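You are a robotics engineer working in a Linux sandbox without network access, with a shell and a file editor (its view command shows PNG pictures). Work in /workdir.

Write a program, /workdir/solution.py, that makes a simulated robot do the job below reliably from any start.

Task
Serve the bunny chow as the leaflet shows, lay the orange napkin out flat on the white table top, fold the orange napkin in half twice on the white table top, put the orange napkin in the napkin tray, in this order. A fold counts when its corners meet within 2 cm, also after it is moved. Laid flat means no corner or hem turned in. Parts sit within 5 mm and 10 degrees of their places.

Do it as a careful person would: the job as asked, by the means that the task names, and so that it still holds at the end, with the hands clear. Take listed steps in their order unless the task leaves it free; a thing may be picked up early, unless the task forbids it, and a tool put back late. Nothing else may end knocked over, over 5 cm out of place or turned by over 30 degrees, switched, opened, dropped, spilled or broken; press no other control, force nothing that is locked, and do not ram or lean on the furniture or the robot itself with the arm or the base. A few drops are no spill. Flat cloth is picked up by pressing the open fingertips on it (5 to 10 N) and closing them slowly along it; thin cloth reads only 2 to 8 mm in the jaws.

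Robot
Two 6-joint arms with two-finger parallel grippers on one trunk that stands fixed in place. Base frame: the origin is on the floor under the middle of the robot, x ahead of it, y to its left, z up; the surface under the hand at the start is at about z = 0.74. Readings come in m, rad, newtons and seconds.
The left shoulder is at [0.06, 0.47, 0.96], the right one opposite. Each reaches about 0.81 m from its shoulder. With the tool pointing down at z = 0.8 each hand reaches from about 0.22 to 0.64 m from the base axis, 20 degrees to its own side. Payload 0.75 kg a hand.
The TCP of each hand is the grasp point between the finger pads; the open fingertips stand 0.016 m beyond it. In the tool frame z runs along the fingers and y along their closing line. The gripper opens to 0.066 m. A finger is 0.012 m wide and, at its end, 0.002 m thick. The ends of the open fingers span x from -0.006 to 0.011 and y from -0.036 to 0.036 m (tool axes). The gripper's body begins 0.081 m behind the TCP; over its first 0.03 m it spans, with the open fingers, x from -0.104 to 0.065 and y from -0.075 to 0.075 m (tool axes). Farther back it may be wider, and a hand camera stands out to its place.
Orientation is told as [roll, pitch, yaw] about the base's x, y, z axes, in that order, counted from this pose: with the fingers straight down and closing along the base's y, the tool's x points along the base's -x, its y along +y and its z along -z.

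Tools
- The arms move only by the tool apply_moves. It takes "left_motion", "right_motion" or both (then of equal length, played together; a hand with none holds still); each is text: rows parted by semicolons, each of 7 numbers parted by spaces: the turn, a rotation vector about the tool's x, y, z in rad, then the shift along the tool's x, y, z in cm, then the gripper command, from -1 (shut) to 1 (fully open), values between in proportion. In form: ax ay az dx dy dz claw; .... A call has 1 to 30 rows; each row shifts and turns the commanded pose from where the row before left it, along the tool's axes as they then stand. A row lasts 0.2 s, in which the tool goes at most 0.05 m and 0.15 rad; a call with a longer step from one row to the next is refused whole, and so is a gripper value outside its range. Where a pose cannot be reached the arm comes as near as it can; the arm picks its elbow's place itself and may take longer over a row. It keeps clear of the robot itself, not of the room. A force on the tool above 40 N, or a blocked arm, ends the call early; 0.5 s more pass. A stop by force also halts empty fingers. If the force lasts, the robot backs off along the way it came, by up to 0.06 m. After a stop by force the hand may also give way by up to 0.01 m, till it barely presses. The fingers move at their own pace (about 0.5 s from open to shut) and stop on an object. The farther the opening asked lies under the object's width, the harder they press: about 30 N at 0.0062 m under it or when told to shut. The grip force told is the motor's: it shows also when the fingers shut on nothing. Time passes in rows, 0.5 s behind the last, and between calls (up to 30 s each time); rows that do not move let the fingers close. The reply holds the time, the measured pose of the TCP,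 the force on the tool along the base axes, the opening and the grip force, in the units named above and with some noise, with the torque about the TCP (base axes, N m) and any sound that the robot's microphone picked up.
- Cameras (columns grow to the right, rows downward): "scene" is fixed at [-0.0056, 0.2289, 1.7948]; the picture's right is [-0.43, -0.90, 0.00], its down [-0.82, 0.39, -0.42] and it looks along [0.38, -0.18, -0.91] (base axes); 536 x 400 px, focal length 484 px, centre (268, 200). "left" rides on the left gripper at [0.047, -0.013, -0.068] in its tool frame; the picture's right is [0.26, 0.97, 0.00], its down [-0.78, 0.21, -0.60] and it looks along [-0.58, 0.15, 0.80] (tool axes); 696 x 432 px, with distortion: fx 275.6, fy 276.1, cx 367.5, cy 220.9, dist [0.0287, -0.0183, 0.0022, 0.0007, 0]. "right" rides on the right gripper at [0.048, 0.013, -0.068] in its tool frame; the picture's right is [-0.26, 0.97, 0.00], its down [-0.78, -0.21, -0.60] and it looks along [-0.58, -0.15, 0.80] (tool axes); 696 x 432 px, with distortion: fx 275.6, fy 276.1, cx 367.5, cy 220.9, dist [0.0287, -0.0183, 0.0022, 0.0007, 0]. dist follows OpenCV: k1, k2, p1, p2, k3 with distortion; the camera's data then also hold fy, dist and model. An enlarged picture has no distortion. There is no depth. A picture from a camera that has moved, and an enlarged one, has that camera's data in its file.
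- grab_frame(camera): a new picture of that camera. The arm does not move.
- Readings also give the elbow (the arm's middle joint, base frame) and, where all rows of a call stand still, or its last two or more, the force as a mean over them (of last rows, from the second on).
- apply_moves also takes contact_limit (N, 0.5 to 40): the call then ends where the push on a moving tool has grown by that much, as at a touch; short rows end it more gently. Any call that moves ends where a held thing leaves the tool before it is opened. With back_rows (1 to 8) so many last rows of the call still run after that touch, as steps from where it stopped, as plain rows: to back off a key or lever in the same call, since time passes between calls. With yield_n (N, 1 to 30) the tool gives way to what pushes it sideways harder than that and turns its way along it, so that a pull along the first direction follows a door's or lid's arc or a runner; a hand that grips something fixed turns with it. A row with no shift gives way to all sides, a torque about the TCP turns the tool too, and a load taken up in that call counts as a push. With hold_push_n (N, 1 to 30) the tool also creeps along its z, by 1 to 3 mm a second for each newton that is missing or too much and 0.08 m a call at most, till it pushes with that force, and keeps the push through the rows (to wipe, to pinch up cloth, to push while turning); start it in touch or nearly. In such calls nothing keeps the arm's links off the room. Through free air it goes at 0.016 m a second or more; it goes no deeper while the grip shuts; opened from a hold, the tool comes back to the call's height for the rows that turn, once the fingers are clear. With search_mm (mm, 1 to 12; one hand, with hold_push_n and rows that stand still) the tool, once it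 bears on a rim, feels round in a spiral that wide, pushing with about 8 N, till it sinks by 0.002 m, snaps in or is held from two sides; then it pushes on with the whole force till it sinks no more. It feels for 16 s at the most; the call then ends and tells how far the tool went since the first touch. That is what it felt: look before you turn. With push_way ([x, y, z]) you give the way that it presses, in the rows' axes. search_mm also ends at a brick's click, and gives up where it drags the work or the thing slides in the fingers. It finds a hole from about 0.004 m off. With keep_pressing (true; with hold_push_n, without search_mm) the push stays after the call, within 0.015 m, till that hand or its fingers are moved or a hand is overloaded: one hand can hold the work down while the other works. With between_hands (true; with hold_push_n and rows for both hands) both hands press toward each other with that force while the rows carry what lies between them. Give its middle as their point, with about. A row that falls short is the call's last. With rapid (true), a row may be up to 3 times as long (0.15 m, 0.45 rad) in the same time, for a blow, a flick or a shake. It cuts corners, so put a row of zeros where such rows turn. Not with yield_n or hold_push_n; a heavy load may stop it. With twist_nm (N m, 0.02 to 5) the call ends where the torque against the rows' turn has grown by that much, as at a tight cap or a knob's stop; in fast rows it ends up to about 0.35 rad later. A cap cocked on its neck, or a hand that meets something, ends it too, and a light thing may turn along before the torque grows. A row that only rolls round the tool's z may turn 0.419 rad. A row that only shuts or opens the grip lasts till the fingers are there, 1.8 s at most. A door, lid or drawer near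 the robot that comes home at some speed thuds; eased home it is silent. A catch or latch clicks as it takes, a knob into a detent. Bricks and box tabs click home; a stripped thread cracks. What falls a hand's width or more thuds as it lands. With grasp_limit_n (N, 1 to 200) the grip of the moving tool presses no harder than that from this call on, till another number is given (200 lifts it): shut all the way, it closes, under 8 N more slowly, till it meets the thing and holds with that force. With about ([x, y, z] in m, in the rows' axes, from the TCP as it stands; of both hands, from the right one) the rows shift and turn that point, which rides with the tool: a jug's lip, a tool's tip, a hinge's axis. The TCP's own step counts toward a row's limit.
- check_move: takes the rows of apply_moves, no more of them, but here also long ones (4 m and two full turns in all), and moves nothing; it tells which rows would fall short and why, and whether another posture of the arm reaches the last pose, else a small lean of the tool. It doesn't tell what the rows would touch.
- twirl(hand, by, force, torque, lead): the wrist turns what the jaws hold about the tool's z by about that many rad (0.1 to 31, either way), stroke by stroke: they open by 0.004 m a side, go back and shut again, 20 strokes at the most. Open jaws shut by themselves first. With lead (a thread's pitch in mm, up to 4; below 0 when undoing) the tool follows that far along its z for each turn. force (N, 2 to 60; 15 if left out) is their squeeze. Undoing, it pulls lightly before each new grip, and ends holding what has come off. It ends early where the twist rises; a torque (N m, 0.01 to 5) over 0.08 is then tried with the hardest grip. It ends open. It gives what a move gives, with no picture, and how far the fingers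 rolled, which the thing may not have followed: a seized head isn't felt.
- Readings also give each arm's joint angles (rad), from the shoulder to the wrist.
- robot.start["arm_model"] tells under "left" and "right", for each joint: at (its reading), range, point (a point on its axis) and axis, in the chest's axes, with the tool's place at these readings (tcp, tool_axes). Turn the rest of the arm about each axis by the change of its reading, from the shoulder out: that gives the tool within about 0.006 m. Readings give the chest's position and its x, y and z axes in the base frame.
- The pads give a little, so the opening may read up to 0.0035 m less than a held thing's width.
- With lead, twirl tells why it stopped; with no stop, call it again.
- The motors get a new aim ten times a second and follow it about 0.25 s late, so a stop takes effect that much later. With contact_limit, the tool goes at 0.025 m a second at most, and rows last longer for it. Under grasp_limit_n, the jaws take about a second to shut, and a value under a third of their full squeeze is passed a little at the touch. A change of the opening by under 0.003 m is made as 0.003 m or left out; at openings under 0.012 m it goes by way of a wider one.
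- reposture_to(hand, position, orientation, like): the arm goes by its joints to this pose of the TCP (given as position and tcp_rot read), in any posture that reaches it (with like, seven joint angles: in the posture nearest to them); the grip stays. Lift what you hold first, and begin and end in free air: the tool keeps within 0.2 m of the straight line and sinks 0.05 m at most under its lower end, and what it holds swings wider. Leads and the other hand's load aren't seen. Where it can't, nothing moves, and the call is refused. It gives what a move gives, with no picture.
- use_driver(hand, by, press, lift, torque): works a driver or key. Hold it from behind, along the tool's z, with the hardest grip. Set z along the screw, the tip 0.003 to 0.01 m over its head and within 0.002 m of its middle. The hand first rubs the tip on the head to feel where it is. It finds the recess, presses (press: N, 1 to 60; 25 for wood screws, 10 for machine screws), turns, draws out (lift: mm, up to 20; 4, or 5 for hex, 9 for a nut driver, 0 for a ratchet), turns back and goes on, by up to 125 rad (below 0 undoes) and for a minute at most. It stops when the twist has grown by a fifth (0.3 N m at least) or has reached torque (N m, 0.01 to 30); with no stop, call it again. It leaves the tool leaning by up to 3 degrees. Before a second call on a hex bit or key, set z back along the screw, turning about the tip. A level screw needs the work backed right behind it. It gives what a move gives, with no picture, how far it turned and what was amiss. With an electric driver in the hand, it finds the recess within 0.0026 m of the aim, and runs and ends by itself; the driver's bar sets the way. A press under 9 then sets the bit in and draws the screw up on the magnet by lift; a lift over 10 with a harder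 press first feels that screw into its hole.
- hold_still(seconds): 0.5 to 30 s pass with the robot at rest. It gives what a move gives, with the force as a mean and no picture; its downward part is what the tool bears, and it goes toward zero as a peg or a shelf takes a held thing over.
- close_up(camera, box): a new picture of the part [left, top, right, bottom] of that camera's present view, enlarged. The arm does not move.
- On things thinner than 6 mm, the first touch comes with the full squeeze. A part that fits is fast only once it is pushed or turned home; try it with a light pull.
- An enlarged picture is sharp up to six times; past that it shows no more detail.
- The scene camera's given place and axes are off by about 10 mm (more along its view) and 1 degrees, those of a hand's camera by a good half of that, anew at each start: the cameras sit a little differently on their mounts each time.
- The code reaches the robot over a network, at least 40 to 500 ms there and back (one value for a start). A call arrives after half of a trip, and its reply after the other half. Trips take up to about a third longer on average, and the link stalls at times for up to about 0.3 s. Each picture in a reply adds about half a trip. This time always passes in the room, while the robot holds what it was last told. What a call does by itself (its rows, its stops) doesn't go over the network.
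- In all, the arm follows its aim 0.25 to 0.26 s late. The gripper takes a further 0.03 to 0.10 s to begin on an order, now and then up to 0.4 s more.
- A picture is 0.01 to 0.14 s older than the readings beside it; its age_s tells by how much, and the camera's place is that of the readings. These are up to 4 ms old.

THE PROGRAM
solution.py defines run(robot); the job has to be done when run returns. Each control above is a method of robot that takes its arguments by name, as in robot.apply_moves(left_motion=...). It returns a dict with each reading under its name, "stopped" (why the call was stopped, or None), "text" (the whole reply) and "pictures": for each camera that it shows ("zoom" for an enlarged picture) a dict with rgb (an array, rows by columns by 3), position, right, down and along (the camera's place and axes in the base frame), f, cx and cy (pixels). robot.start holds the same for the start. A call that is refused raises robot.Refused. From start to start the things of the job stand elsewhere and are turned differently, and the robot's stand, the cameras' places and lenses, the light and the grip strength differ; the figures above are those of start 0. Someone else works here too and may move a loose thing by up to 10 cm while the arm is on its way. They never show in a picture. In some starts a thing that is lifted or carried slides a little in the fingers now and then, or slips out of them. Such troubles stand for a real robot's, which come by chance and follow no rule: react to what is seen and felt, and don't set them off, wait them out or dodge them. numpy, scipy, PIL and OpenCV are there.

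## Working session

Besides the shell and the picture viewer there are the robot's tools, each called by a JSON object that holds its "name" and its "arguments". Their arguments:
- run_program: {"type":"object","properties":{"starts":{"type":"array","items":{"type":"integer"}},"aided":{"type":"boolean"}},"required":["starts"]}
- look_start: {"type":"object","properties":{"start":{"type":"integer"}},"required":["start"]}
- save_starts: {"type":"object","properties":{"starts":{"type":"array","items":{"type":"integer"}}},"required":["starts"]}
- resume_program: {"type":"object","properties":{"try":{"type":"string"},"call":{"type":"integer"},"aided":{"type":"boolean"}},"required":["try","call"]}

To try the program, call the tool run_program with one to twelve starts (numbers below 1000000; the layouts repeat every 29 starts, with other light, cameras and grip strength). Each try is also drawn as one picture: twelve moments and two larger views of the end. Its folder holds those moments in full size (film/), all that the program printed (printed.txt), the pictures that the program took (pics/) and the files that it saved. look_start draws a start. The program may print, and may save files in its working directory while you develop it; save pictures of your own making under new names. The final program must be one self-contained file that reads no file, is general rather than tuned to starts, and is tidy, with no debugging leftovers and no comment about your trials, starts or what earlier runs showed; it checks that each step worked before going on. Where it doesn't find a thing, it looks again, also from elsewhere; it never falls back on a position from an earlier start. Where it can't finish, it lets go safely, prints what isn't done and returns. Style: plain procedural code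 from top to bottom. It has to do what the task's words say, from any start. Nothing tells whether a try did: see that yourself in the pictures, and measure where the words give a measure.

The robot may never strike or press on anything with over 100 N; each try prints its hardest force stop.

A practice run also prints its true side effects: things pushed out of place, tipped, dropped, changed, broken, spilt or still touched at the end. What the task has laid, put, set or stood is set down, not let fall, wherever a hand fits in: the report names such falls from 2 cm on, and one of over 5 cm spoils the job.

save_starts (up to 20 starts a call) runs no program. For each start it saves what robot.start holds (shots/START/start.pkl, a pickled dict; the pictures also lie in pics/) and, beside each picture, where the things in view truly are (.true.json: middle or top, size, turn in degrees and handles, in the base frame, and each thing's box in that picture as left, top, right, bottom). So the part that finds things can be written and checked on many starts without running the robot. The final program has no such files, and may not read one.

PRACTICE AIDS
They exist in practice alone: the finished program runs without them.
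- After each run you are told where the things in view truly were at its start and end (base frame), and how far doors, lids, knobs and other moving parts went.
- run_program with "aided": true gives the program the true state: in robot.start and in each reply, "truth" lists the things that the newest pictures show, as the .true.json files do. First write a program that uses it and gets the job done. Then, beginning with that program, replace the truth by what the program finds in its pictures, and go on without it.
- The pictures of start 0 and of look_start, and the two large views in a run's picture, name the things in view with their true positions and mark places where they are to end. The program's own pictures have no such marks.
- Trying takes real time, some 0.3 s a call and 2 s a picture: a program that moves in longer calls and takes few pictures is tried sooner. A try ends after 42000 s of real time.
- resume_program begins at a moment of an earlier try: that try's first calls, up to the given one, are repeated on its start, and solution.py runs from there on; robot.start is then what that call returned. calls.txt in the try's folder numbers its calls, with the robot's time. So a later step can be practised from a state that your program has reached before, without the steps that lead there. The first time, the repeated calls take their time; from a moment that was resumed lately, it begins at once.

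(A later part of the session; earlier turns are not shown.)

```bash
cd /workdir && cat src/p7_napkin.py
```

```text
# ---------------------------------------------------------------- seeing the napkin

def cloth_map(views, middle, radius, step):
    """A grid of points on the table, and how much each looks like the napkin; NaN where it is not seen."""
    points = at_height(grid(middle - radius, middle + radius, step), TABLE + 0.002)
    like = from_above(views, [likeness(view, "cloth") for view in views], points)
    for name in ("board", "tray"):
        like[distance_to(name, points)[0] < 0.004] = 0.0
    return points[..., :2], like


def find_corners(views, middle, radius, step=0.002):
    """Square corners of the cloth that lie flat on the table, as rows of [x, y, the way inward, score]."""
    half = int(0.04 / step)
    points, like = cloth_map(views, middle, radius + half * step, step)
    like, points = np.nan_to_num(like, nan=0.5), points[half:-half, half:-half]
    offsets, angles, scores = grid((-half * step,) * 2, ((half + 0.5) * step,) * 2, step), np.arange(0, 2 * np.pi, 0.08), []
    for angle in angles:
        u, v = offsets @ way(angle - np.pi / 4), offsets @ way(angle + np.pi / 4)
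        zones = [(like, (np.minimum(u, v) > 0.001) & (np.maximum(u, v) < 0.009))]
        for across, along in ((u, v), (v, u)):
            zones += [(image, (np.abs(across - side) < 0.002) & (np.abs(along - 0.018) < 0.018)) for image, side in ((like, 0.003), (1 - like, -0.003))]
        scores.append(np.prod([cv2.matchTemplate(image, (zone / zone.sum()).astype(np.float32), cv2.TM_CCORR) for image, zone in zones], 0))
    best, inward = np.max(scores, 0), angles[np.argmax(scores, 0)]
    peaks = (best == ndimage.maximum_filter(best, half)) & (best > 0.3)
    return np.c_[points[peaks], inward[peaks], best[peaks]][np.argsort(-best[peaks])]


def see_napkin():
    """Look down on the napkin until all of its outline has been seen.  Gives the pictures, or None."""
    for shift in (None, 0.03, -0.04):
        if shift or JOB["cloth"] is None:
            for hand in HANDS:
                travel(hand, overview_poses(hand, (shift or 0.0) * SIDE[hand])[0])
            JOB["cloth"] = find_cloth(overview(HANDS, shift or 0.0), (0.15, -0.4), (0.8, 0.7))
        if JOB["cloth"] is None:
            continue
        middle = (JOB["cloth"].min(0) + JOB["cloth"].max(0)) / 2
        views, targets = [], [middle + [0.06, -0.03], middle + [-0.06, 0.0]]
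        while targets and len(views) < 5:
            views.append(look_at("left", targets.pop(), 0.35))
            JOB["cloth"] = find_cloth(views, middle - 0.3, middle + 0.3, 0.002)
            if JOB["cloth"] is not None and not targets:
                around = JOB["cloth"] + 0.012 * unit(JOB["cloth"] - JOB["cloth"].mean(0))
                hidden = np.isnan(from_above(views, [likeness(view, "table") for view in views], at_height(around[None], TABLE))[0])
                targets = [around[hidden][hidden.sum() // 2]] if hidden.sum() > 2 else []
        if JOB["cloth"] is not None:
            return views
    return None


DIAGONALS = np.pi / 4 + np.arange(4) * np.pi / 2


def cloth_box():
    """The middle and the turn of the smallest rectangle around the napkin."""
    middle, _, degrees = cv2.minAreaRect((JOB["cloth"] * 1000).astype(np.float32))
    return np.r_[np.array(middle) / 1000, wrap(np.radians(degrees), np.pi / 2)]


def cloth_share():
    """The share of its full area that the napkin covers."""
    return cv2.contourArea((JOB["cloth"] * 1000).astype(np.float32)) / (1000 * NAPKIN) ** 2


def spread_corners(views):
    """The corners of the spread napkin: far left, near left, near right, far right.
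    For one that is turned in, the middle of the fold stands in with a score of 0."""
    box = cloth_box()
    found, corners = find_corners(views, box[:2], 0.24), []
    for outward in box[2] + DIAGONALS:
        out, aside = own_frame(np.r_[box[:2], outward], JOB["cloth"]).T
        tip = JOB["cloth"][out.argmax()]
        near = found[(length(found[:, :2] - tip) < 0.016) & (np.abs(wrap(found[:, 2] - outward - np.pi)) < 0.5)]
        corners.append(near[0] if len(near) else np.r_[JOB["cloth"][(out - 0.25 * np.abs(aside)).argmax()], outward + np.pi, 0.0])
    return np.array(corners)


def corner_pair(views):
    """Two corners that seem to be the ends of the far hem, by hand, or None."""
    if cloth_share() > 0.6:
        return dict(zip(HANDS, spread_corners(views)[[0, 3]]))
    found = find_corners(views, JOB["cloth"].mean(0), 0.24)[:8]
    pairs = [(a[3] + b[3] + 6 * min(length(a[:2] - b[:2]), 0.24) + a[1] - b[1] + a[0] + b[0], i, j)
             for i, a in enumerate(found) for j, b in enumerate(found) if a[1] > b[1] and 0.13 < length(a[:2] - b[:2]) < NAPKIN + 0.02]
    return dict(zip(HANDS, found[list(max(pairs)[1:])])) if pairs else None


# ---------------------------------------------------------------- handling the napkin

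PINCH, WIDE_PINCH = 0.036, 0.064
LEAN = -0.45


def cloth_pose(hand, point, height, yaw, opening=0.0, lean=0.0):
    """The pose nearest to this lean that reaches this point with this yaw, and its cost.  For a pinch, the fingertips are level."""
    angles = combinations(np.arange(-0.9, 0.91, 0.075) if opening < PINCH / 2 else [0.0], np.arange(-0.9, 0.91, 0.075), [yaw])
    poses = unwound(hand, np.c_[np.tile(at_height(point, TABLE + height), (len(angles), 1)), angles])
    cost = awkwardness(hand, poses, np.full(len(poses), opening), ["heap"]) + (angles[:, :2] - [0, lean]) ** 2 @ [4 + 800 * opening, 4]
    return poses[cost.argmin()], cost.min()


def holds(hands):
    return all(gap(hand) > 0.001 for hand in hands)


def pinch(poses, opening=PINCH, force=7.0):
    """Press the open fingertips on the cloth and close them slowly along it.  True if all hands hold it."""
    glide({hand: raised(pose, 0.04) for hand, pose in poses.items()}, pace=0.015, opening=opening, grasp_limit_n=200)
    lower(poses, [0.022, 0.01, 0.003])
    press(poses, force, 0.012)
    print('   touch', [(((where(h) - poses[h]) * 1e3).round(1)[:3], round(push_felt(h), 1)) for h in poses], end='')  #D
    set_opening(poses, 0.013, int(opening / 0.008) + 1)
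    for _ in range(4):
        set_opening(poses, 0.0)
        if all(JOB["reply"][hand + "_grasp_force"] > 15 for hand in poses):
            break
    print(' gap', [gap(h) for h in poses])  #D
    return holds(poses)


def lift_off(hands, height=0.07):
    glide({hand: raised(where(hand), height) for hand in hands}, pace=0.015)
    for hand in hands:
        renew_aim(hand)


def smooth_down(poses, shift=(0.0, 0.0)):
    """Set the pinched cloth down, and stroke the pinch flat with the fingers, which open as the hands go on by this shift."""
    lower(poses, [0.014, 0.003])
    press(poses, 4.0, 0.012)
    steps = np.linspace(0.3, 1, 7)[:, None]
    play({hand: np.r_[ARM[hand]["goal"], 0.0] + steps * np.r_[shift, 0, 0, 0, 0, PINCH + 0.008] for hand in poses})
    lift_off(poses)


def hover(poses):
    """Bring the open hands over these poses; a hand that has none goes out of the way."""
    for hand in HANDS:
        if hand not in poses:
            park(hand)
    for hand in sorted(poses, key=lambda hand: abs(ARM[hand]["goal"][1])):
        travel(hand, raised(backed(poses[hand], 0.06), 0.02), OPENING, skip=["heap"])


def closer_corner(hand, corner):
    """A corner as this hand's own camera shows it; the corner as given if only cloth is seen there, else None."""
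    view = look(hand)
    found = find_corners([view], corner[:2], 0.02)
    if len(found) and found[0, 3] > 0.45 and abs(wrap(found[0, 2] - corner[2])) < 0.5:
        print('   corner', hand, (found[0] - corner).round(3))  #D
        return found[0]
    like = np.nan_to_num(cloth_map([view], corner[:2] + 0.03 * way(corner[2]), 0.01, 0.002)[1], nan=1.0).mean()
    print('   no corner', hand, like, found[:1])  #D
    return corner if like > 0.5 else None


def corner_pose(hand, corner):
    """The pose and cost of a pinch at this corner whose ridge runs about along the hem to the other hand."""
    hem, side = corner[2] + SIDE[hand] * np.pi / 4, corner[2] - SIDE[hand] * np.pi / 4
    plans = []
    for twist in np.arange(-0.6, 0.61, 0.15):
        inset = np.array([0.013, 0.005]) + PINCH / 2 * np.abs([np.sin(twist), np.cos(twist)])
        pose, cost = cloth_pose(hand, corner[:2] + inset @ way(np.array([hem, side])), 0.0, hem + twist, PINCH, LEAN)
        plans.append((pose, cost + 4 * abs(twist)))
    return min(plans, key=lambda plan: plan[1])


def slide(route, opening=0.0):
    """Press the fingertips on the cloth at the first of these poses and slide it along the table through the others."""
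    hover(route[0])
    glide({hand: raised(pose, 0.04) for hand, pose in route[0].items()}, pace=0.015, opening=opening)
    lower(route[0], [0.022, 0.012, 0.004])
    for poses in route[1:]:
        press(poses, 4.0, 0.012)
        glide({hand: raised(pose, 0.003) for hand, pose in poses.items()}, pace=0.01, fine=True)
    lift_off(route[0])


def stroke(start, shift):
    """Draw this point of the cloth along the table, with the hand that reaches it best."""
    plans = []
    for hand in HANDS:
        yaw = bearing(hand, start + shift / 2)
        (first, first_cost), (last, last_cost) = (cloth_pose(hand, point, 0.0, yaw) for point in (start, start + shift))
        plans.append((first_cost + last_cost, hand, first, last))
    cost, hand, first, last = min(plans, key=lambda plan: plan[0])
    print('   stroke', hand, round(cost, 1), first[:2], shift)  #D
    if cost < 100:
        slide([{hand: first}, {hand: last}])


def pair_poses(place, span, ahead, height, opening=0.0):
    """Both hands, leaning outward, at the ends of a line that runs across this place, so far ahead of it."""
    return {hand: cloth_pose(hand, laid([ahead, SIDE[hand] * span / 2], place), height, place[2] - SIDE[hand] * np.pi / 2, opening, LEAN)[0]
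            for hand in HANDS}


def glide_pair(route, pace=0.015):
    glide({hand: [poses[hand] for poses in route] for hand in HANDS}, pace)


def hands_span():
    return length(where("left")[:2] - where("right")[:2])


def stretch(place, span, ahead, height):
    """Part the hands until the cloth between them holds them back.  Gives the span at which it is just taut."""
    for span in np.arange(span + 0.01, 0.33, 0.01):
        creep(pair_poses(place, span, ahead, height))
        if span - hands_span() > 0.004 or not holds(HANDS):
            break
    return hands_span() - 0.004


def hang_and_lay():
    """Lift the napkin by the two corners in hand, let it hang free and draw it down onto its place."""
    place, span = np.r_[JOB["spot"], 0.0], min(0.22, hands_span())
    glide_pair([{hand: raised(where(hand), 0.04) for hand in HANDS}, pair_poses(place, span, -0.11, 0.31)], 0.02)
    span = stretch(place, span, -0.11, 0.31)
    print('   span', span, [gap(h) for h in HANDS]); nap()  #D
    glide_pair([pair_poses(place, span, ahead, height)
                for ahead, height in ((-0.163, 0.29), (-0.078, 0.188), (0.022, 0.104), (0.122, 0.02))], 0.02)
    nap()  #D
    smooth_down(pair_poses(place, span, 0.122, 0.0, PINCH / 3), (0.022, 0.0))
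    JOB["cloth"] = JOB["spot"] + circle(0.1)


def take_corners(corners):
    """Pinch these corners, each with its hand.  True if both are held."""
    hover({hand: corner_pose(hand, corners[hand])[0] for hand in HANDS})
    seen = {hand: closer_corner(hand, corners[hand]) for hand in HANDS}
    if any(corner is None for corner in seen.values()):
        return False
    poses = {hand: corner_pose(hand, seen[hand])[0] for hand in HANDS}
    print('   take', poses)  #D
    if pinch(poses):
        return True
    smooth_down(poses)
    return False


def lay_flat():
    """Spread the napkin on its place.  Gives its corners once it is seen to lie flat, else None."""
    strokes = 0
    for _ in range(12):
        views = see_napkin()
        if views is None:
            return None
        corners, share = spread_corners(views), cloth_share()
        nap('LAY share %.3f %s' % (share, corners[:, 3].round(2))); topmap('lay', views, cloth_box()[:2], marks=corners[:, :2])  #D
        if share > 0.86 and corners[:, 3].min() > 0:
            if share > 0.935 or (share > 0.91 and strokes > 1):
                return corners
            if strokes < 3:
                strokes += 1
                corner = corners[corners[:, 3].argmin()]
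                stroke(corner[:2] + 0.012 * way(corner[2]), -0.02 * way(corner[2]))
                continue
        pair = corner_pair(views)
        if pair is None:
            return None
        hand = max(HANDS, key=lambda hand: corner_pose(hand, pair[hand])[1])
        if corner_pose(hand, pair[hand])[1] > 3:
            start = pair[hand][:2] + 0.02 * way(pair[hand][2])
            stroke(start, np.clip(JOB["spot"] + [0.05, SIDE[hand] * 0.12] - start, -0.08, 0.08))
        elif take_corners(pair):
            strokes = 0
            hang_and_lay()
    return None
```

```bash
cd /workdir && cat src/p8_fold.py src/p9_run.py
```

```text
# ---------------------------------------------------------------- folding

# A hem is taken with one finger on the cloth and the other on the table beside it.  For one layer and for two: how far
# inside the hem that finger comes down, the opening, whether the hands face in (1) or out (-1), and their lean.
HEM_GRIPS = {1: (0.022, 0.034, 1, -0.4), 2: (0.032, 0.044, -1, 0.3)}
BESIDE = 0.02
# The held hem's way down onto the other one: how far short of it, and how high.
FOLD_PATH = ((0.138, 0.145), (0.09, 0.105), (0.055, 0.06))
DROP = 0.028


def fold_pose(hand, layers, corner, forward, ahead, height, opening=0.0):
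    """The pose and cost of a hand that is so far ahead of this corner, in the direction of the fold."""
    facing, lean = HEM_GRIPS[layers][2:]
    inward = SIDE[hand] * np.sign(forward[0]) * np.array([forward[1], -forward[0]])
    return cloth_pose(hand, corner[:2] + ahead * forward + BESIDE * inward, height, heading(facing * inward), opening, lean)


def hem_pose(hand, layers, corner, forward):
    """The pose and cost of the grip at this corner, tipped so that the outer finger bears on the table."""
    inside, opening = HEM_GRIPS[layers][:2]
    pose, cost = fold_pose(hand, layers, corner, forward, inside - opening / 2, 0.0, opening)
    pose[3] += 0.025 * layers * np.sign(attitude(pose)[:2, 1] @ forward)
    return pose, cost


def plan_fold(corners, layers):
    """The corners to lift and those to lay them on, by hand, and the direction: away from the robot or towards it."""
    plans = []
    for first, second, extra in (([1, 2], [0, 3], 0.0), ([0, 3], [1, 2], 2.0)):
        lift, land = dict(zip(HANDS, corners[first])), dict(zip(HANDS, corners[second]))
        forward = unit((corners[second] - corners[first])[:, :2].sum(0))
        cost = sum(hem_pose(hand, layers, lift[hand], forward)[1] + 50 * (lift[hand][0] < 0.257)
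                   + fold_pose(hand, layers, land[hand], forward, -0.022, DROP)[1] for hand in HANDS)
        plans.append((cost + extra, lift, land, forward))
    print('   fold costs', [round(p[0], 1) for p in plans])  #D
    return min(plans, key=lambda plan: plan[0])[1:]


def left_behind(hand, point, forward):
    """True if cloth is seen lying on the table where this hand has lifted its corner from."""
    points = at_height(laid(grid((-0.012, -0.02), (0.016, 0.021), 0.004), np.r_[point, heading(forward)]), TABLE + 0.002)
    view = look(hand)
    like = from_above([view], [likeness(view, "cloth")], points)
    print('   behind', hand, np.nanmean(like).round(2), np.isnan(like).mean().round(2)); cv2.imwrite('y%02d_b%s.png' % (_DEV['n'], hand), view['rgb'][..., ::-1])  #D
    return np.nan_to_num(like).mean() > 0.25


def drop_hem(layers, corners, forward, start, end):
    """Let go of the hem a little above its place, moving on meanwhile, so that it uncurls as it sinks."""
    steps = zip(np.linspace(start, end, 4), (0.0, 0.044, 0.044, 0.044))
    rows = [{hand: np.r_[fold_pose(hand, layers, corners[hand], forward, ahead, DROP)[0], opening] for hand in HANDS} for ahead, opening in steps]
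    play({hand: [row[hand] for row in rows] for hand in HANDS})
    set_opening(HANDS, 0.044)
    lift_off(HANDS)


def pat_hem(layers, corners, forward):
    """A pinched hem keeps some of its bend: brush it over with the shut fingers and pat it down."""
    def poses(ahead, height):
        return {hand: fold_pose(hand, layers, corners[hand], forward, ahead, height)[0] for hand in HANDS}

    glide(poses(-0.038, 0.05), pace=0.015, opening=0.0)
    lower(poses(-0.038, 0.008 + 0.004 * layers), [0.014, 0.004, 0.0])
    creep(poses(-0.012, 0.008 + 0.004 * layers))
    creep(poses(-0.008, 0.004 * layers))
    press(HANDS, 4.0, 0.012)
    lift_off(HANDS)


def fold(corners, layers):
    """Take one end of the napkin by its two corners and lay it over on the other end.  Gives the direction, or None."""
    lift, land, forward = plan_fold(corners, layers)
    inside, opening = HEM_GRIPS[layers][:2]
    hover({hand: hem_pose(hand, layers, lift[hand], forward)[0] for hand in HANDS})
    lift = {hand: closer_corner(hand, lift[hand]) for hand in HANDS}
    if any(corner is None for corner in lift.values()):
        return None

    def carry(ends, path):
        glide_pair([{hand: fold_pose(hand, layers, ends[hand], forward, ahead, height)[0] for hand in HANDS} for ahead, height in path])
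        return holds(HANDS)

    held = pinch({hand: hem_pose(hand, layers, lift[hand], forward)[0] for hand in HANDS}, opening, 6.0 + layers)
    nap('   pinched')  #D
    # The closing fingers draw the whole napkin towards them.
    land = {hand: land[hand] - np.r_[(opening / 2 - 0.004) * forward, 0, 0] for hand in HANDS}
    taken = {hand: where(hand)[:2] for hand in HANDS}
    held = held and carry(lift, [(0.075, 0.08)])
    nap('   lifted')  #D
    held = held and not any([left_behind(hand, taken[hand], forward) for hand in HANDS])
    if not (held and carry(land, [(-short, height - 0.005 * (layers - 1)) for short, height in FOLD_PATH[:1]])):
        carry(lift, [(0.06, 0.065), (0.02, DROP)])
        drop_hem(layers, lift, forward, 0.015, -0.005)
        return None
    nap('   apex')  #D
    carry(land, [(-short, height) for short, height in FOLD_PATH[1:]])
    nap('   late')  #D
    for hand in HANDS:
        found = find_corners([look(hand)], land[hand][:2], 0.03)
        found = found[np.abs(wrap(found[:, 2] - land[hand][2])) < 0.5]
        print('   land', hand, (found[:1] - land[hand]).round(3))  #D
        land[hand] = found[0] if len(found) else land[hand]
    carry(land, [(-inside - 0.006, DROP)])
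    nap('   down')  #D
    drop_hem(layers, land, forward, -inside - 0.002, -0.01)
    nap('   dropped')  #D
    pat_hem(layers, land, forward)
    JOB["cloth"] = (land["left"] + land["right"])[:2] / 2 - 0.07 * forward + circle(0.1)
    return forward


def turn_strip(forward):
    """Turn the once folded napkin a quarter round on the table, its fold to the left, with a fingertip of each hand."""
    start, sign = cloth_box(), np.sign(forward[0])
    end = np.r_[JOB["spot"][0] + 0.004, min(JOB["spot"][1], 0.0), -sign * np.pi / 2]
    places = [start + share * (end - start) for share in np.linspace(0, 1, 7)]
    slide([{hand: cloth_pose(hand, laid([0.0, SIDE[hand] * 0.12], place), 0.0, place[2] + sign * np.pi / 2)[0] for hand in HANDS} for place in places])
    JOB["cloth"] = end[:2] + circle(0.1)


def lies_in_layers(layers):
    """Look at the napkin.  Gives its corners if it lies as a clean rectangle of so many layers, else None."""
    views = see_napkin()
    if views is None:
        return None
    corners = spread_corners(views)
    sides = np.sort(length(corners[:, :2] - np.roll(corners[:, :2], 1, 0)))
    excess = sides - NAPKIN / np.repeat([min(layers, 2), max(layers / 2, 1)], 2)
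    nap('L%d share %.3f %s %s' % (layers, cloth_share(), corners[:, 3].round(2), (excess * 1e3).round())); topmap('L%d' % layers, views, cloth_box()[:2], marks=corners[:, :2])  #D
    return corners if excess.min() > -0.03 and excess.max() < 0.016 and 0.88 < layers * cloth_share() < 1.08 else None


def fold_surely(corners, layers):
    """Fold the napkin, taking it anew where a grip fails.  Gives the direction once the fold is seen to be good, else None."""
    for _ in range(3):
        forward = fold(corners, layers)
        if forward is not None:
            return None if lies_in_layers(2 * layers) is None else forward
        corners = lies_in_layers(layers)
        if corners is None:
            break
    return None


def put_in_tray(forward):
    """Turn the folded napkin's last fold towards the tray, take it there, draw it over the rim and lay it down inside."""
    hand, start = "left", cloth_box()
    measure(look_at(hand, PLACE["tray"], 0.3), "tray", 0.14)
    tray = np.r_[PLACE["tray"][:2], wrap(PLACE["tray"][2], np.pi / 2)]
    start[2] += np.sign(forward[0]) * np.pi / 2
    end = np.r_[np.clip(laid([0.0, -0.2], tray)[0], JOB["edge"] + 0.12, 0.48), outline("tray")[:, 1].min() - 0.12, tray[2]]
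    end[0] = max(end[0], 0.32)
    slide([{hand: cloth_pose(hand, place[:2], 0.0, place[2] - tray[2] / 2, OPENING)[0]} for place in np.linspace(start, end, 7)], OPENING)
    JOB["cloth"] = end[:2] + circle(0.1)
    lies_in_layers(4)
    box = cloth_box()
    box[2] = tray[2] + wrap(box[2] - tray[2], np.pi / 2)
    reach = own_frame(box, JOB["cloth"])
    edge = np.median(reach[(np.abs(reach[:, 0]) < 0.02) & (reach[:, 1] > 0), 1])
    pose, cost = cloth_pose(hand, laid([0.0, edge - 0.012], box), 0.0, box[2], 0.05)
    pose[3] -= 0.06
    print('   carry', pose, cost, PLACE['tray'], attitude(pose)[:, 1].round(2))  #D
    hover({hand: pose})
    if not pinch({hand: pose}, 0.05, 8.0):
        smooth_down({hand: pose})
        return False
    nap('   pinched')  #D

    def over(ahead, height):
        return cloth_pose(hand, laid([0.0, ahead], tray), height, tray[2])[0]

    glide({hand: [raised(pose, 0.05), over(-0.1, 0.07)]}, pace=0.015)
    nap('   rim')  #D
    glide({hand: [over(0.03, 0.05), over(0.055, 0.018)]}, pace=0.015)
    nap('   in')  #D
    set_opening([hand], 0.024, 2)
    lift_off([hand])
    nap('TRAY')  #D
    return True


# ---------------------------------------------------------------- the job

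NAPKIN_STEPS = ("napkin laid flat", "first fold", "second fold", "napkin in the tray")


def serve_all():
    """Look over the table and put the parts on the board in the leaflet's order.  True if all sit there."""
    views = survey(0.0) or survey(0.03) or survey(-0.04)
    if not views:
        return False
    find_things(views[:6])
    JOB["home"] = PLACE["board"].copy()
    draw_out_board()
    for name in SEATS:
        JOB['tag'] = name  #D
        if not serve(name):
            return False
        JOB["done"].append(name)
    checkpoint('served')  #D
    return True


def fold_twice():
    """Spread the napkin and fold it twice.  Gives the direction of the last fold, or None."""
    JOB["done"] = list(SEATS)
    corners = lay_flat()
    if corners is None:
        return None
    JOB["done"].append("napkin laid flat")
    JOB['Q'] = corners; checkpoint('flat')  #D
    forward = fold_surely(corners, 1)
    if forward is None:
        return None
    JOB['fw'] = forward; checkpoint('f1')  #D
    turn_strip(forward)
    corners = lies_in_layers(2)
    if corners is None:
        return None
    JOB["done"].append("first fold")
    JOB['Q'] = corners; checkpoint('turned')  #D
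    return fold_surely(corners, 2)


def do_napkin():
    JOB["spot"] = napkin_spot()
    print('NAPKIN spot', JOB['spot'], JOB['edge'], PLACE.get('leaflet'), PLACE['tray'])  #D
    make_room()
    checkpoint('room')  #D
    forward = fold_twice()
    if forward is None:
        return
    JOB["done"].append("second fold")
    JOB['fw'] = forward; checkpoint('f2')  #D
    if put_in_tray(forward):
        JOB["done"].append("napkin in the tray")
    topmap('tray', [look_at('left', PLACE['tray'], .3)], PLACE['tray']); checkpoint('tray')  #D
    if slide_board(JOB["home"]):
        JOB["done"].append("board back in its place")


def run(robot):
    begin(robot)
    for hand in HANDS:
        renew_aim(hand)
    if serve_all():
        do_napkin()
    for hand in HANDS:
        park(hand)
    missing = [step for step in (*SEATS, *NAPKIN_STEPS, "board back in its place") if step not in JOB["done"]]
    if missing:
        print("Not done:", ", ".join(missing))
```

```bash
cd /workdir && cat src/p4_room.py src/p6_board.py dev_hooks.py ex.py e25.py e26.py e27.py e28.py show.sh
```

```text
# ---------------------------------------------------------------- keeping clear

# The hand's body as boxes of (x from, x to, half y, back from, back to), counted from the fingertips.
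HAND_BOXES = ((-0.04, 0.028, 0.078, 0.088, 0.122), (0.028, 0.062, 0.024, 0.085, 0.11),
              (-0.12, -0.04, 0.027, 0.11, 0.155), (-0.043, 0.025, 0.04, 0.13, 0.21))
DECK_FRONT, DECK_TOP = 0.165, 0.89


def hand_points(opening):
    """Points on the hand's surface in the tool's axes, the fingers' ends left out."""
    points = [(x, sign * (opening / 2 + y), -back) for back in (0.008, 0.018, 0.03, 0.045, 0.06, 0.075)
              for x in (-0.005 - 0.4 * back, 0.0, 0.005 + 0.26 * back)
              for y in (0.09 * back, 0.002 + min(0.42 * back, 0.028)) for sign in (-1, 1)]
    for low, high, half, *backs in HAND_BOXES:
        points += [(x, y, -back) for x in np.linspace(low, high, 3) for y in np.linspace(-half, half, 2 + int(half / 0.015))
                   for back in backs]
    return np.array(points)


def clearance(poses, points, skip=()):
    """For each pose, how near these points of the hand come to anything."""
    points = poses[..., None, :3] + points @ np.swapaxes(attitude(poses), -1, -2)
    gaps = [points[..., 2] - TABLE + 0.012, np.maximum(points[..., 0] - DECK_FRONT + 0.01, points[..., 2] - DECK_TOP)]
    gaps += [np.maximum(*distance_to(name, points)) for name in PLACE if name in SIZE and name not in skip]
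    if "leaflet" in PLACE:
        aside = np.abs(own_frame(PLACE["leaflet"], points)[..., 1]) - LEAFLET_HALF
        gaps.append(np.max([0.9 * before_leaflet(points), aside, points[..., 2] - TABLE - LEAFLET_HEIGHT], 0) - 0.004)
    return np.min(gaps, 0).min(-1)


def unwound(hand, poses):
    """These poses, with each yaw on the turn that the wrist can take."""
    poses, outward = np.array(poses, float), bearing(hand, poses)
    poses[..., 5] = outward + wrap(poses[..., 5] - outward)
    return poses


def strain(hand, poses):
    """0 where the arm is at ease, rising to 1 near its limits and to 100 beyond them."""
    q = joints_for(hand, poses)
    room = np.minimum(q - JOINT_LOW, JOINT_HIGH - q).min(-1)
    return np.where(reachable(hand, poses), np.maximum(np.clip(1 - room / 0.2, 0, 1), np.clip(2 - q[..., 2] / 0.4, 0, 1)), 100.0)


def backed(poses, by):
    """These poses, drawn back along the fingers."""
    poses = np.array(poses, float)
    poses[..., :3] -= by * attitude(poses)[..., 2]
    return poses


def combinations(*choices):
    return np.stack(np.meshgrid(*choices, indexing="ij"), -1).reshape(-1, len(choices))


def travel(hand, goal, opening=None, load=None, skip=(), pace=0.03):
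    """Go to a pose over whatever lies between; load holds points of what the hand carries."""
    start = ARM[hand]["goal"]
    points = np.vstack([hand_points(OPENING if load is None else gap(hand)), [[0, 0, 0]] if load is None else load])
    best = (-1.0, None)
    for height, pull in combinations(max(start[2], goal[2]) + np.arange(0, 0.15, 0.015), [0.0, 0.1]):
        first, last = np.r_[start[:2], height, start[3:]], np.r_[goal[:2], height, goal[3:]]
        middle = (first + last) / 2
        middle[0] = max(middle[0] - pull, min(middle[0], 0.32))
        room = clearance(np.vstack([np.linspace(first, middle, 12)[1:], np.linspace(middle, last, 12)[:-1]]), points, skip).min()
        if room > best[0] + 0.003:
            best = (room, [first, middle, last, goal] if pull else [first, last, goal])
        if room > 0.028:
            break
    return glide({hand: best[1]}, pace, opening)


def park(hand):
    if length(ARM[hand]["goal"] - rest_pose(hand)) > 0.01:
        travel(hand, rest_pose(hand))


def view_pose(hand, target, distance, yaw=None):
    """A clear pose from which the hand's camera looks down on this point as steeply as it can."""
    target = at_height(target, TABLE)
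    yaw = bearing(hand, target) / 2 if yaw is None else yaw
    angles = combinations([-0.3, 0.0, 0.3], np.arange(-0.7, 0.55, 0.1), yaw + np.arange(-1.2, 1.3, 0.3))
    poses = unwound(hand, aim_camera(hand, target, distance, angles))
    eyes, _ = camera_at(hand, poses[:, :3], attitude(poses), ARM[hand]["fault"])
    cost = (length(unit(eyes - target)[:, :2]) * 3 + np.abs(angles[:, 0]) + np.abs(angles[:, 2] - yaw) * 0.4 + strain(hand, poses)
            + 50 * (clearance(poses, hand_points(OPENING)) < 0.035) + 50 * (poses[:, 2] < TABLE + 0.09))
    return poses[cost.argmin()]


def nearer_hand(point):
    return "left" if point[1] > 0.05 else "right"


def look_at(hand, target, distance, **carrying):
    park(other(hand))
    travel(hand, view_pose(hand, target, distance), **(carrying or {"opening": OPENING}))
    return look(hand)


# ---------------------------------------------------------------- touching down

def push_felt(hand):
    return JOB["reply"][hand + "_wrist_force"][2] - ARM[hand]["idle"]


def lower(poses, heights):
    """Come down to these poses through these heights, noting at the first what force is felt in free air."""
    for step, height in enumerate(heights):
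        creep({hand: raised(pose, height) for hand, pose in poses.items()}, pace=0.012)
        if not step:
            for hand in poses:
                ARM[hand]["idle"] = JOB["reply"][hand + "_wrist_force"][2]


def press(hands, force, deepest=0.004):
    """Lean the shoulders on until the hands push down with this force, or have sunk that far below their goals."""
    for _ in range(8):
        weak = [hand for hand in hands if push_felt(hand) < force - 1 and where(hand)[2] > ARM[hand]["goal"][2] - deepest]
        if not weak:
            return
        for hand in weak:
            ARM[hand]["lead"][1] += np.clip((force - push_felt(hand)) / 700, 0.002, 0.012)
        play({hand: [np.r_[ARM[hand]["goal"], ARM[hand]["opening"]]] * 2 for hand in weak})


# ---------------------------------------------------------------- making room for the napkin

NAPKIN = 0.298


def napkin_spot():
    """The middle of the place where the napkin is to be spread: before the leaflet, beside the tray."""
    farthest = PLACE["leaflet"][0] if "leaflet" in PLACE else JOB["edge"] + 0.41
    x = min(max(JOB["edge"] + 0.185, 0.42), farthest - 0.185)
    return np.array([max(x, 0.365), min(0.03, outline("tray")[:, 1].min() - 0.19)])


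def see_board():
    """Measure the board, looking farther around where it has been moved."""
    hand = nearer_hand(PLACE["board"])
    for distance, reach in ((0.3, 0.04), (0.36, 0.14)):
        view = look_at(hand, PLACE["board"], distance)
        if measure(view, "board", 0.0) or measure(view, "board", reach):
            return True
    return False


def push_poses(hand, sign):
    """Leaning poses with both fingertips at the side of the board from which it is pushed to the left (1) or right (-1)."""
    yaw = PLACE["board"][2]
    push = sign * np.pi / 2 + wrap(yaw - sign * np.pi / 2, np.pi / 2)
    touch = PLACE["board"][:2] - SIZE["board"][int(abs(np.cos(push - yaw)) < 0.7)] * way(push)
    return unwound(hand, [[*touch, TABLE + 0.007, 0.0, -lean * np.cos(flip), push + flip]
                          for lean in np.arange(0.2, 1.05, 0.1) for flip in (0.0, np.pi)])


def slide_board(target):
    """Push the board, with what is on it, sideways to this point.  True once it is seen there."""
    for _ in range(8):
        if not see_board():
            return False
        ahead, aside = np.clip(target[:2] - PLACE["board"][:2], -0.06, 0.06)
        print('   slide', PLACE['board'], target)  #D
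        if abs(aside) < 0.012:
            return True
        sign, plans = np.sign(aside), []
        before = np.array([0, -0.014 * sign, 0, 0, 0, 0])
        after = np.array([np.clip(ahead, -0.2 * abs(aside), 0.2 * abs(aside)), aside, 0, 0, 0, 0])
        for hand in HANDS:
            poses = push_poses(hand, sign)
            cost = (awkwardness(hand, poses, np.full(len(poses), OPENING), ["board", "heap"]) + np.abs(poses[:, 4])
                    + strain(hand, poses + before) + strain(hand, poses + after))
            plans.append((cost.min(), hand, cost.argmin()))
        cost, hand, choice = min(plans)
        if cost > 100:
            return False
        planned = push_poses(hand, sign)[choice]
        print('   push', hand, planned, cost)  #D
        park(other(hand))
        travel(hand, raised(planned + before, 0.06), OPENING)
        measure(look(hand), "board", 0.14)
        pose = push_poses(hand, sign)[choice]
        if length(pose[:2] - planned[:2]) < 0.015:
            lower({hand: pose + before}, [0.03, 0.012, 0.0])
            creep({hand: pose + after}, pace=0.005)
            glide({hand: [pose + after + before, raised(pose + after + before, 0.07)]}, pace=0.012)
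            renew_aim(hand)
            settle("board", PLACE["board"] + after[:3])
    return False


def make_room():
    """Push the board to the right until the napkin has room beside it."""
    excess = outline("board")[:, 1].max() - (JOB["spot"][1] - 0.195)
    return excess < 0.012 or slide_board(PLACE["board"][:2] - [0, excess])


# ---- development hooks
import pickle as _pk, time as _time, copy as _copy, os as _os
np.set_printoptions(precision=4, suppress=True, linewidth=170)
_LOG = []
_DEV = dict(calls=0, n=0, truth={})
_mv = make_view
def make_view(hand, picture):
    v = _mv(hand, picture)
    _LOG.append(dict(hand=hand, picture=picture, reply={k: x for k, x in JOB['reply'].items() if k != 'pictures'}, arm=_copy.deepcopy(ARM), place=_copy.deepcopy(PLACE), level=dict(LEVEL), tag=JOB.get('tag'), truth=_copy.deepcopy(_DEV['truth']), call=_DEV['calls']))
    v['n'] = len(_LOG) - 1
    return v
class _Proxy:
    def __init__(s, r):
        s.r = r; s.start = r.start; s.Refused = r.Refused; s.note(r.start)
    def note(s, reply):
        for t in reply.get('truth', []): _DEV['truth'][t['name']] = t
    def __getattr__(s, k):
        f = getattr(s.r, k)
        def g(**a):
            r = f(**a); _DEV['calls'] += 1; s.note(r)
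            if k == 'apply_moves' and (r['stopped'] or any(' hand' in q for q in r)): print('   [%d] stop:' % _DEV['calls'], (r['stopped'] or '')[11:70], [(q[:5], r[q][7:80]) for q in r if ' hand out' in q])
            return r
        return g
_begin = begin
def begin(robot):
    _begin(_Proxy(robot))
def truth(name):
    for k, t in _DEV['truth'].items():
        if name in k and 'centre' in t: return t
def checkpoint(tag):
    print('checkpoint', tag, 'call', _DEV['calls'], 'time', JOB['reply']['time'])
    _pk.dump(dict(arm=ARM, place=PLACE, level=LEVEL, dev=_DEV, job={k: v for k, v in JOB.items() if k != 'robot'}), open('ck_%s.pkl' % tag, 'wb'))
def restore(robot, run, tag):
    d = _pk.load(open('/workdir/runs/%s/ck_%s.pkl' % (run, tag), 'rb'))
    ARM.update(d['arm']); [a.setdefault('trail', TRAIL.copy()) for a in ARM.values()]; PLACE.update(d['place']); LEVEL.update(d.get('level', {})); JOB.update(d['job']); _DEV.update(d['dev']); JOB['robot'] = _Proxy(robot)
def dump():
    _pk.dump(dict(log=_LOG, jl=_JL, arm=ARM, place=PLACE, start=JOB['robot'].start, job={k: v for k, v in JOB.items() if k not in ('robot', 'reply')}), open('log.pkl', 'wb'))
def st(tag='', hands=HANDS):
    r = JOB['reply']
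    print(tag, 't', r['time'], *['%s %s F%s gap %.4f g%.0f' % (h[0], where(h).round(4), r[h + '_wrist_force'], gap(h), r[h + '_grasp_force']) for h in hands])
def snap(name, cam='scene', at=None, rad=0.3):
    r = JOB['robot']
    if cam == 'scene' and at is not None:
        if 'scene' not in _DEV: _DEV['scene'] = {k: v for k, v in r.grab_frame(camera='scene')['pictures']['scene'].items() if k != 'rgb'}
        p = _DEV['scene']; l = (np.asarray(at) - p['position']) @ camera_axes(p); u, v = l[:2] / l[2] * p['f'] + [p['cx'], p['cy']]; s = rad * p['f'] / l[2]
        p = r.close_up(camera='scene', box=[int(max(0, u - s * 1.34)), int(max(0, v - s)), int(min(536, u + s * 1.34)), int(min(400, v + s))])['pictures']['zoom']
    elif cam == 'scene': p = r.grab_frame(camera=cam)['pictures'][cam]
    else: p = r.grab_frame(camera=cam)['pictures'][cam]; make_view(cam, p)
    _DEV['n'] += 1
    cv2.imwrite('x%02d_%s.png' % (_DEV['n'], name), p['rgb'][..., ::-1])
def nap(tag=''):
    n = truth('orange napkin'); C = np.array(n['own_corners'])
    print(tag, 'nap', n['own_corners'], n['lies_open'], n['top_z'], np.round([np.linalg.norm(C[a] - C[(a + 1) % 4]) for a in range(4)], 3), {k: v for k, v in n.items() if k not in ('own_corners', 'lies_open', 'top_z', 'box', 'name', 'corners', 'centre')}); return C
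def topmap(name, views, c, rad=.22, marks=()):
    pts = at_height(grid(np.asarray(c[:2]) - rad, np.asarray(c[:2]) + rad, rad / 320), TABLE)
    im = np.dstack([from_above(views, [np.where(v['free'], v['rgb'][..., k] / v['white'][k] * 200, np.nan).astype(np.float32) for v in views], pts) for k in (2, 1, 0)])
    im = np.ascontiguousarray(np.clip(np.nan_to_num(im), 0, 255).astype(np.uint8)[::-1, ::-1])
    px = lambda p: (int((c[1] + rad - p[1]) * 320 / rad), int((c[0] + rad - p[0]) * 320 / rad))
    for x in np.arange(0, .9, .1):
        for y in np.arange(-.7, .8, .1): cv2.drawMarker(im, px((x, y)), (255, 0, 0), 0, 7)
    cv2.putText(im, '%.2f %.2f' % tuple(c[:2]), (500, 630), 0, .6, (255, 0, 0), 2)
    t = truth('orange napkin')
    for i, p in enumerate(t['own_corners'] if t else []): cv2.circle(im, px(p), 3, (0, 255, 0), -1); cv2.putText(im, str(i), px(p), 0, .6, (0, 160, 0), 2)
    for p in marks: cv2.circle(im, px(p), 5, (255, 0, 255), 1)
    _DEV['n'] += 1; cv2.imwrite('x%02d_%s.png' % (_DEV['n'], name), im)
_NM={'loaf':'curry','plug':'plug','spoon':'spoon','chutney':'chutney','carrot':'carrot','raita':'raita'}
def seat_truth(n):
    b,t=truth('board'),truth(_NM[n]);B=np.r_[b['centre'][:2],np.radians(b['yaw'])]
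    print('   TRUE',n,((own_frame(B,np.array(t['centre']))-SEATS[n][:2])*1e3).round(1),'yaw',round(np.degrees(wrap(np.radians(t['yaw'])-B[2],PERIOD.get(n,1e-9)))),'tilt',t['tilt'],t['foot_top_z'])
_JL = []
_play0 = play
def play(paths, **o):
    q0 = {h: (inverse(h, *ARM[h]['aim']), read_joints(h)) for h in paths}
    cm = {h: joints_for(h, np.asarray(p)[:, :6]) + ARM[h]['lead'] for h, p in paths.items()}
    r = _play0(paths, **o)
    for h in paths: _JL.append(dict(hand=h, c0=q0[h][0], q0=q0[h][1], cmd=cm[h], q=read_joints(h), ok=r, o=o, call=_DEV['calls'], tag=JOB.get('tag'), F=JOB['reply'][h + '_wrist_force'], gap=gap(h)))
    return r
import builtins as _b
def say(*a): _b.print(*a); print(*a)
def print(*a, **k):
    with open('dev.txt', 'a') as f: _b.print(*a, **k, file=f)
def aim_truth(view, name, hold):
    t = truth(_NM[name]); tip, tool = view['tool']; mid = tip + tool @ (hold[0] + hold[1] @ [0, 0, SIZE[name][3] / 2])
    base = truth('curry') if name == 'plug' else truth('board'); est = PLACE['loaf' if name == 'plug' else 'board']
    if t and base: print('   EST-TRUE held', ((mid - t['centre']) * 1e3).round(1), 'base', ((est[:2] - base['centre'][:2]) * 1e3).round(1), 'yaw %.0f' % np.degrees(where(view['hand'])[5]))
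def resume(robot, base, tag):
    restore(robot, base + '_' + _os.getcwd().split('_')[-1], tag); _DEV['n'] = 0
def nap(tag=''):
    n = truth('orange napkin'); C = np.array(n['own_corners'])
    print(tag, ' '.join('%d,%d,%d' % (c[0] * 1e3, c[1] * 1e3, round(c[2] * 1e3 - 740)) for c in C), 'open', n['lies_open'], 'top', round(n['top_z'] * 1e3 - 740), 'd01,12,23,30,02,13', [int(round(1000*np.linalg.norm(C[a] - C[b]))) for a,b in ((0,1),(1,2),(2,3),(3,0),(0,2),(1,3))]); return C
def top(name='top'):
    vs=see_napkin();nap(name);Q=spread_corners(vs);topmap(name,vs,cloth_box()[:2],marks=Q[:,:2]);print('   Q',Q[:,3].round(2),(length(Q[:,:2]-np.roll(Q[:,:2],1,0))*1e3).round(),'area %.3f'%(cv2.contourArea((JOB['cloth']*1e3).astype(np.float32))/298**2));return vs,Q
_run=run
def run(robot):
    try: _run(robot)
    finally:
        print('END',JOB['done'],JOB['reply']['time'])
        for n in JOB['done'][:6]: seat_truth(n)
        dump()
def midfold(Q,opening,inset=0.02,force=8.0):
    fw=unit((Q[[0,3]]-Q[[1,2]])[:,:2].sum(0));near=Q[[1,2],:2].mean(0);width=length(Q[1,:2]-Q[2,:2])
    place=np.r_[near+0.148*fw,heading(fw)];span=width-2*inset
    print('   place',place,width,length(Q[[0,3],:2].mean(0)-near))
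    P=pair_poses(place,span,0,0,opening)
    hover(P)
    ok=pinch(P,opening,force);nap('   pinched')
    glide_pair([pair_poses(place,span,0,0.08)]);nap('   80')
    glide_pair([pair_poses(place,span,0,0.15),pair_poses(place,span,-0.08,0.155)]);nap('   155');snap('hang','scene',np.r_[place[:2],.8],.25)
    glide_pair([pair_poses(place,span,a,h) for a,h in((-0.06,0.13),(-0.02,0.095))]);nap('   95')
    glide_pair([pair_poses(place,span,a,h) for a,h in((0.03,0.05),(0.065,0.022))]);nap('   22')
    rows=[{h:np.r_[p,o] for h,p in pair_poses(place,span,a,0.022).items()} for a,o in zip(np.linspace(.068,.09,4),(0,.044,.044,.044))]
    play({h:[r[h] for r in rows] for h in HANDS});set_opening(HANDS,.044);lift_off(HANDS);nap('   dropped')
    JOB['cloth']=place[:2]+circle(.1)
def run(robot):
    resume(robot,'068','flat')
    try:
        midfold(JOB['Q'],0.044);Q=lies_in_layers(2);checkpoint('f1')
        turn_strip(np.array([-1.0,0]));vs,Q=top('turned');JOB['Q']=Q;checkpoint('turned')
        midfold(Q,0.05,0.022,9.0);lies_in_layers(4);checkpoint('f2')
    finally: dump()
def RUN(): return int(_os.getcwd().split('/')[-1][:3])
def mid2(Q,opening,insets,force=9.0,twice=0,lean=0.35,taut=True):
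    fw=unit((Q[[0,3]]-Q[[1,2]])[:,:2].sum(0));mid=Q[:,:2].mean(0);width=(length(Q[1,:2]-Q[2,:2])+length(Q[0,:2]-Q[3,:2]))/2
    place=np.r_[mid,heading(fw)];span=width-sum(insets);place[:2]=laid([0,(insets[1]-insets[0])/2],place)
    print('VARIANT',opening,insets,force,twice,lean)
    def PP(a,h,o=0.0): return {k:cloth_pose(k,laid([a,SIDE[k]*span/2],place),h,place[2]+SIDE[k]*np.pi/2,o,lean)[0] for k in HANDS}
    P=PP(0,0,opening)
    hover(P)
    pinch(P,opening,force);nap('   pinched')
    if twice:
        set_opening(HANDS,0.014);glide(PP(0,0.012,opening),pace=.01);nap('   let')
        pinch(P,twice,force);nap('   pinched')
    glide_pair([PP(0,0.07)]);C=nap('   70');snap('70','right')
    if max(length(C[0]-C[3]),length(C[1]-C[2]))>0.02: return False
    if taut:
        s0=hands_span()
        for span in np.arange(span+.004,span+.03,.004):
            creep(PP(0,0.07))
            if span-hands_span()>0.004: break
        print('   span',s0,span,hands_span());span=hands_span()-0.001
    glide_pair([PP(0,0.15),PP(-0.08,0.155)]);nap('   155');snap('hang','scene',np.r_[place[:2],.8],.25)
    glide_pair([PP(a,h) for a,h in((-0.06,0.13),(-0.02,0.095),(0.03,0.05),(0.065,0.022))]);nap('   22')
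    rows=[{h:np.r_[p,o] for h,p in PP(a,0.022).items()} for a,o in zip(np.linspace(.068,.09,4),(0,.044,.044,.044))]
    play({h:[r[h] for r in rows] for h in HANDS});set_opening(HANDS,.044);lift_off(HANDS);nap('   dropped')
    JOB['cloth']=place[:2]+circle(.1);lies_in_layers(4);checkpoint('f2')
def run(robot):
    resume(robot,'068','turned')
    try:
        mid2(JOB["Q"],*{75:(0.062,(0.022,0.026),9.0),76:(0.044,(0.022,0.026),17.0),77:(0.044,(0.022,0.026),9.0,0.044)}[RUN()])
    finally: dump()
#!/bin/bash
# show.sh N: dev.txt of the newest N runs, and a montage with one row for each
cd /workdir; R=$(ls -d runs/* | tail -$1); for r in $R; do echo "== $r"; cat $r/dev.txt | cut -c1-${4:-230}; done
python3 - "${2:-330}" "${3:-x*}" $R <<'P'
import sys,cv2,numpy as np,glob
H=int(sys.argv[1]);rows=[]
for r in sys.argv[3:]:
    ims=[]
    for f in sorted(glob.glob(r+'/'+sys.argv[2]+'.png')):
        i=cv2.imread(f);i=cv2.resize(i,(int(H*i.shape[1]/i.shape[0]),H),interpolation=cv2.INTER_AREA);cv2.putText(i,r.split('start')[1]+':'+f.split('/')[-1][1:-4],(2,14),0,.5,(0,120,0),2);ims.append(i)
    rows+=ims
L=[[]]
for i in rows:
    if sum(k.shape[1] for k in L[-1])+i.shape[1]>2000: L.append([])
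    L[-1].append(i)
L=[np.hstack(l) for l in L];W=max(r.shape[1] for r in L)
cv2.imwrite('v/a.png',np.vstack([np.pad(r,((0,0),(0,W-r.shape[1]),(0,0))) for r in L]))
P
```

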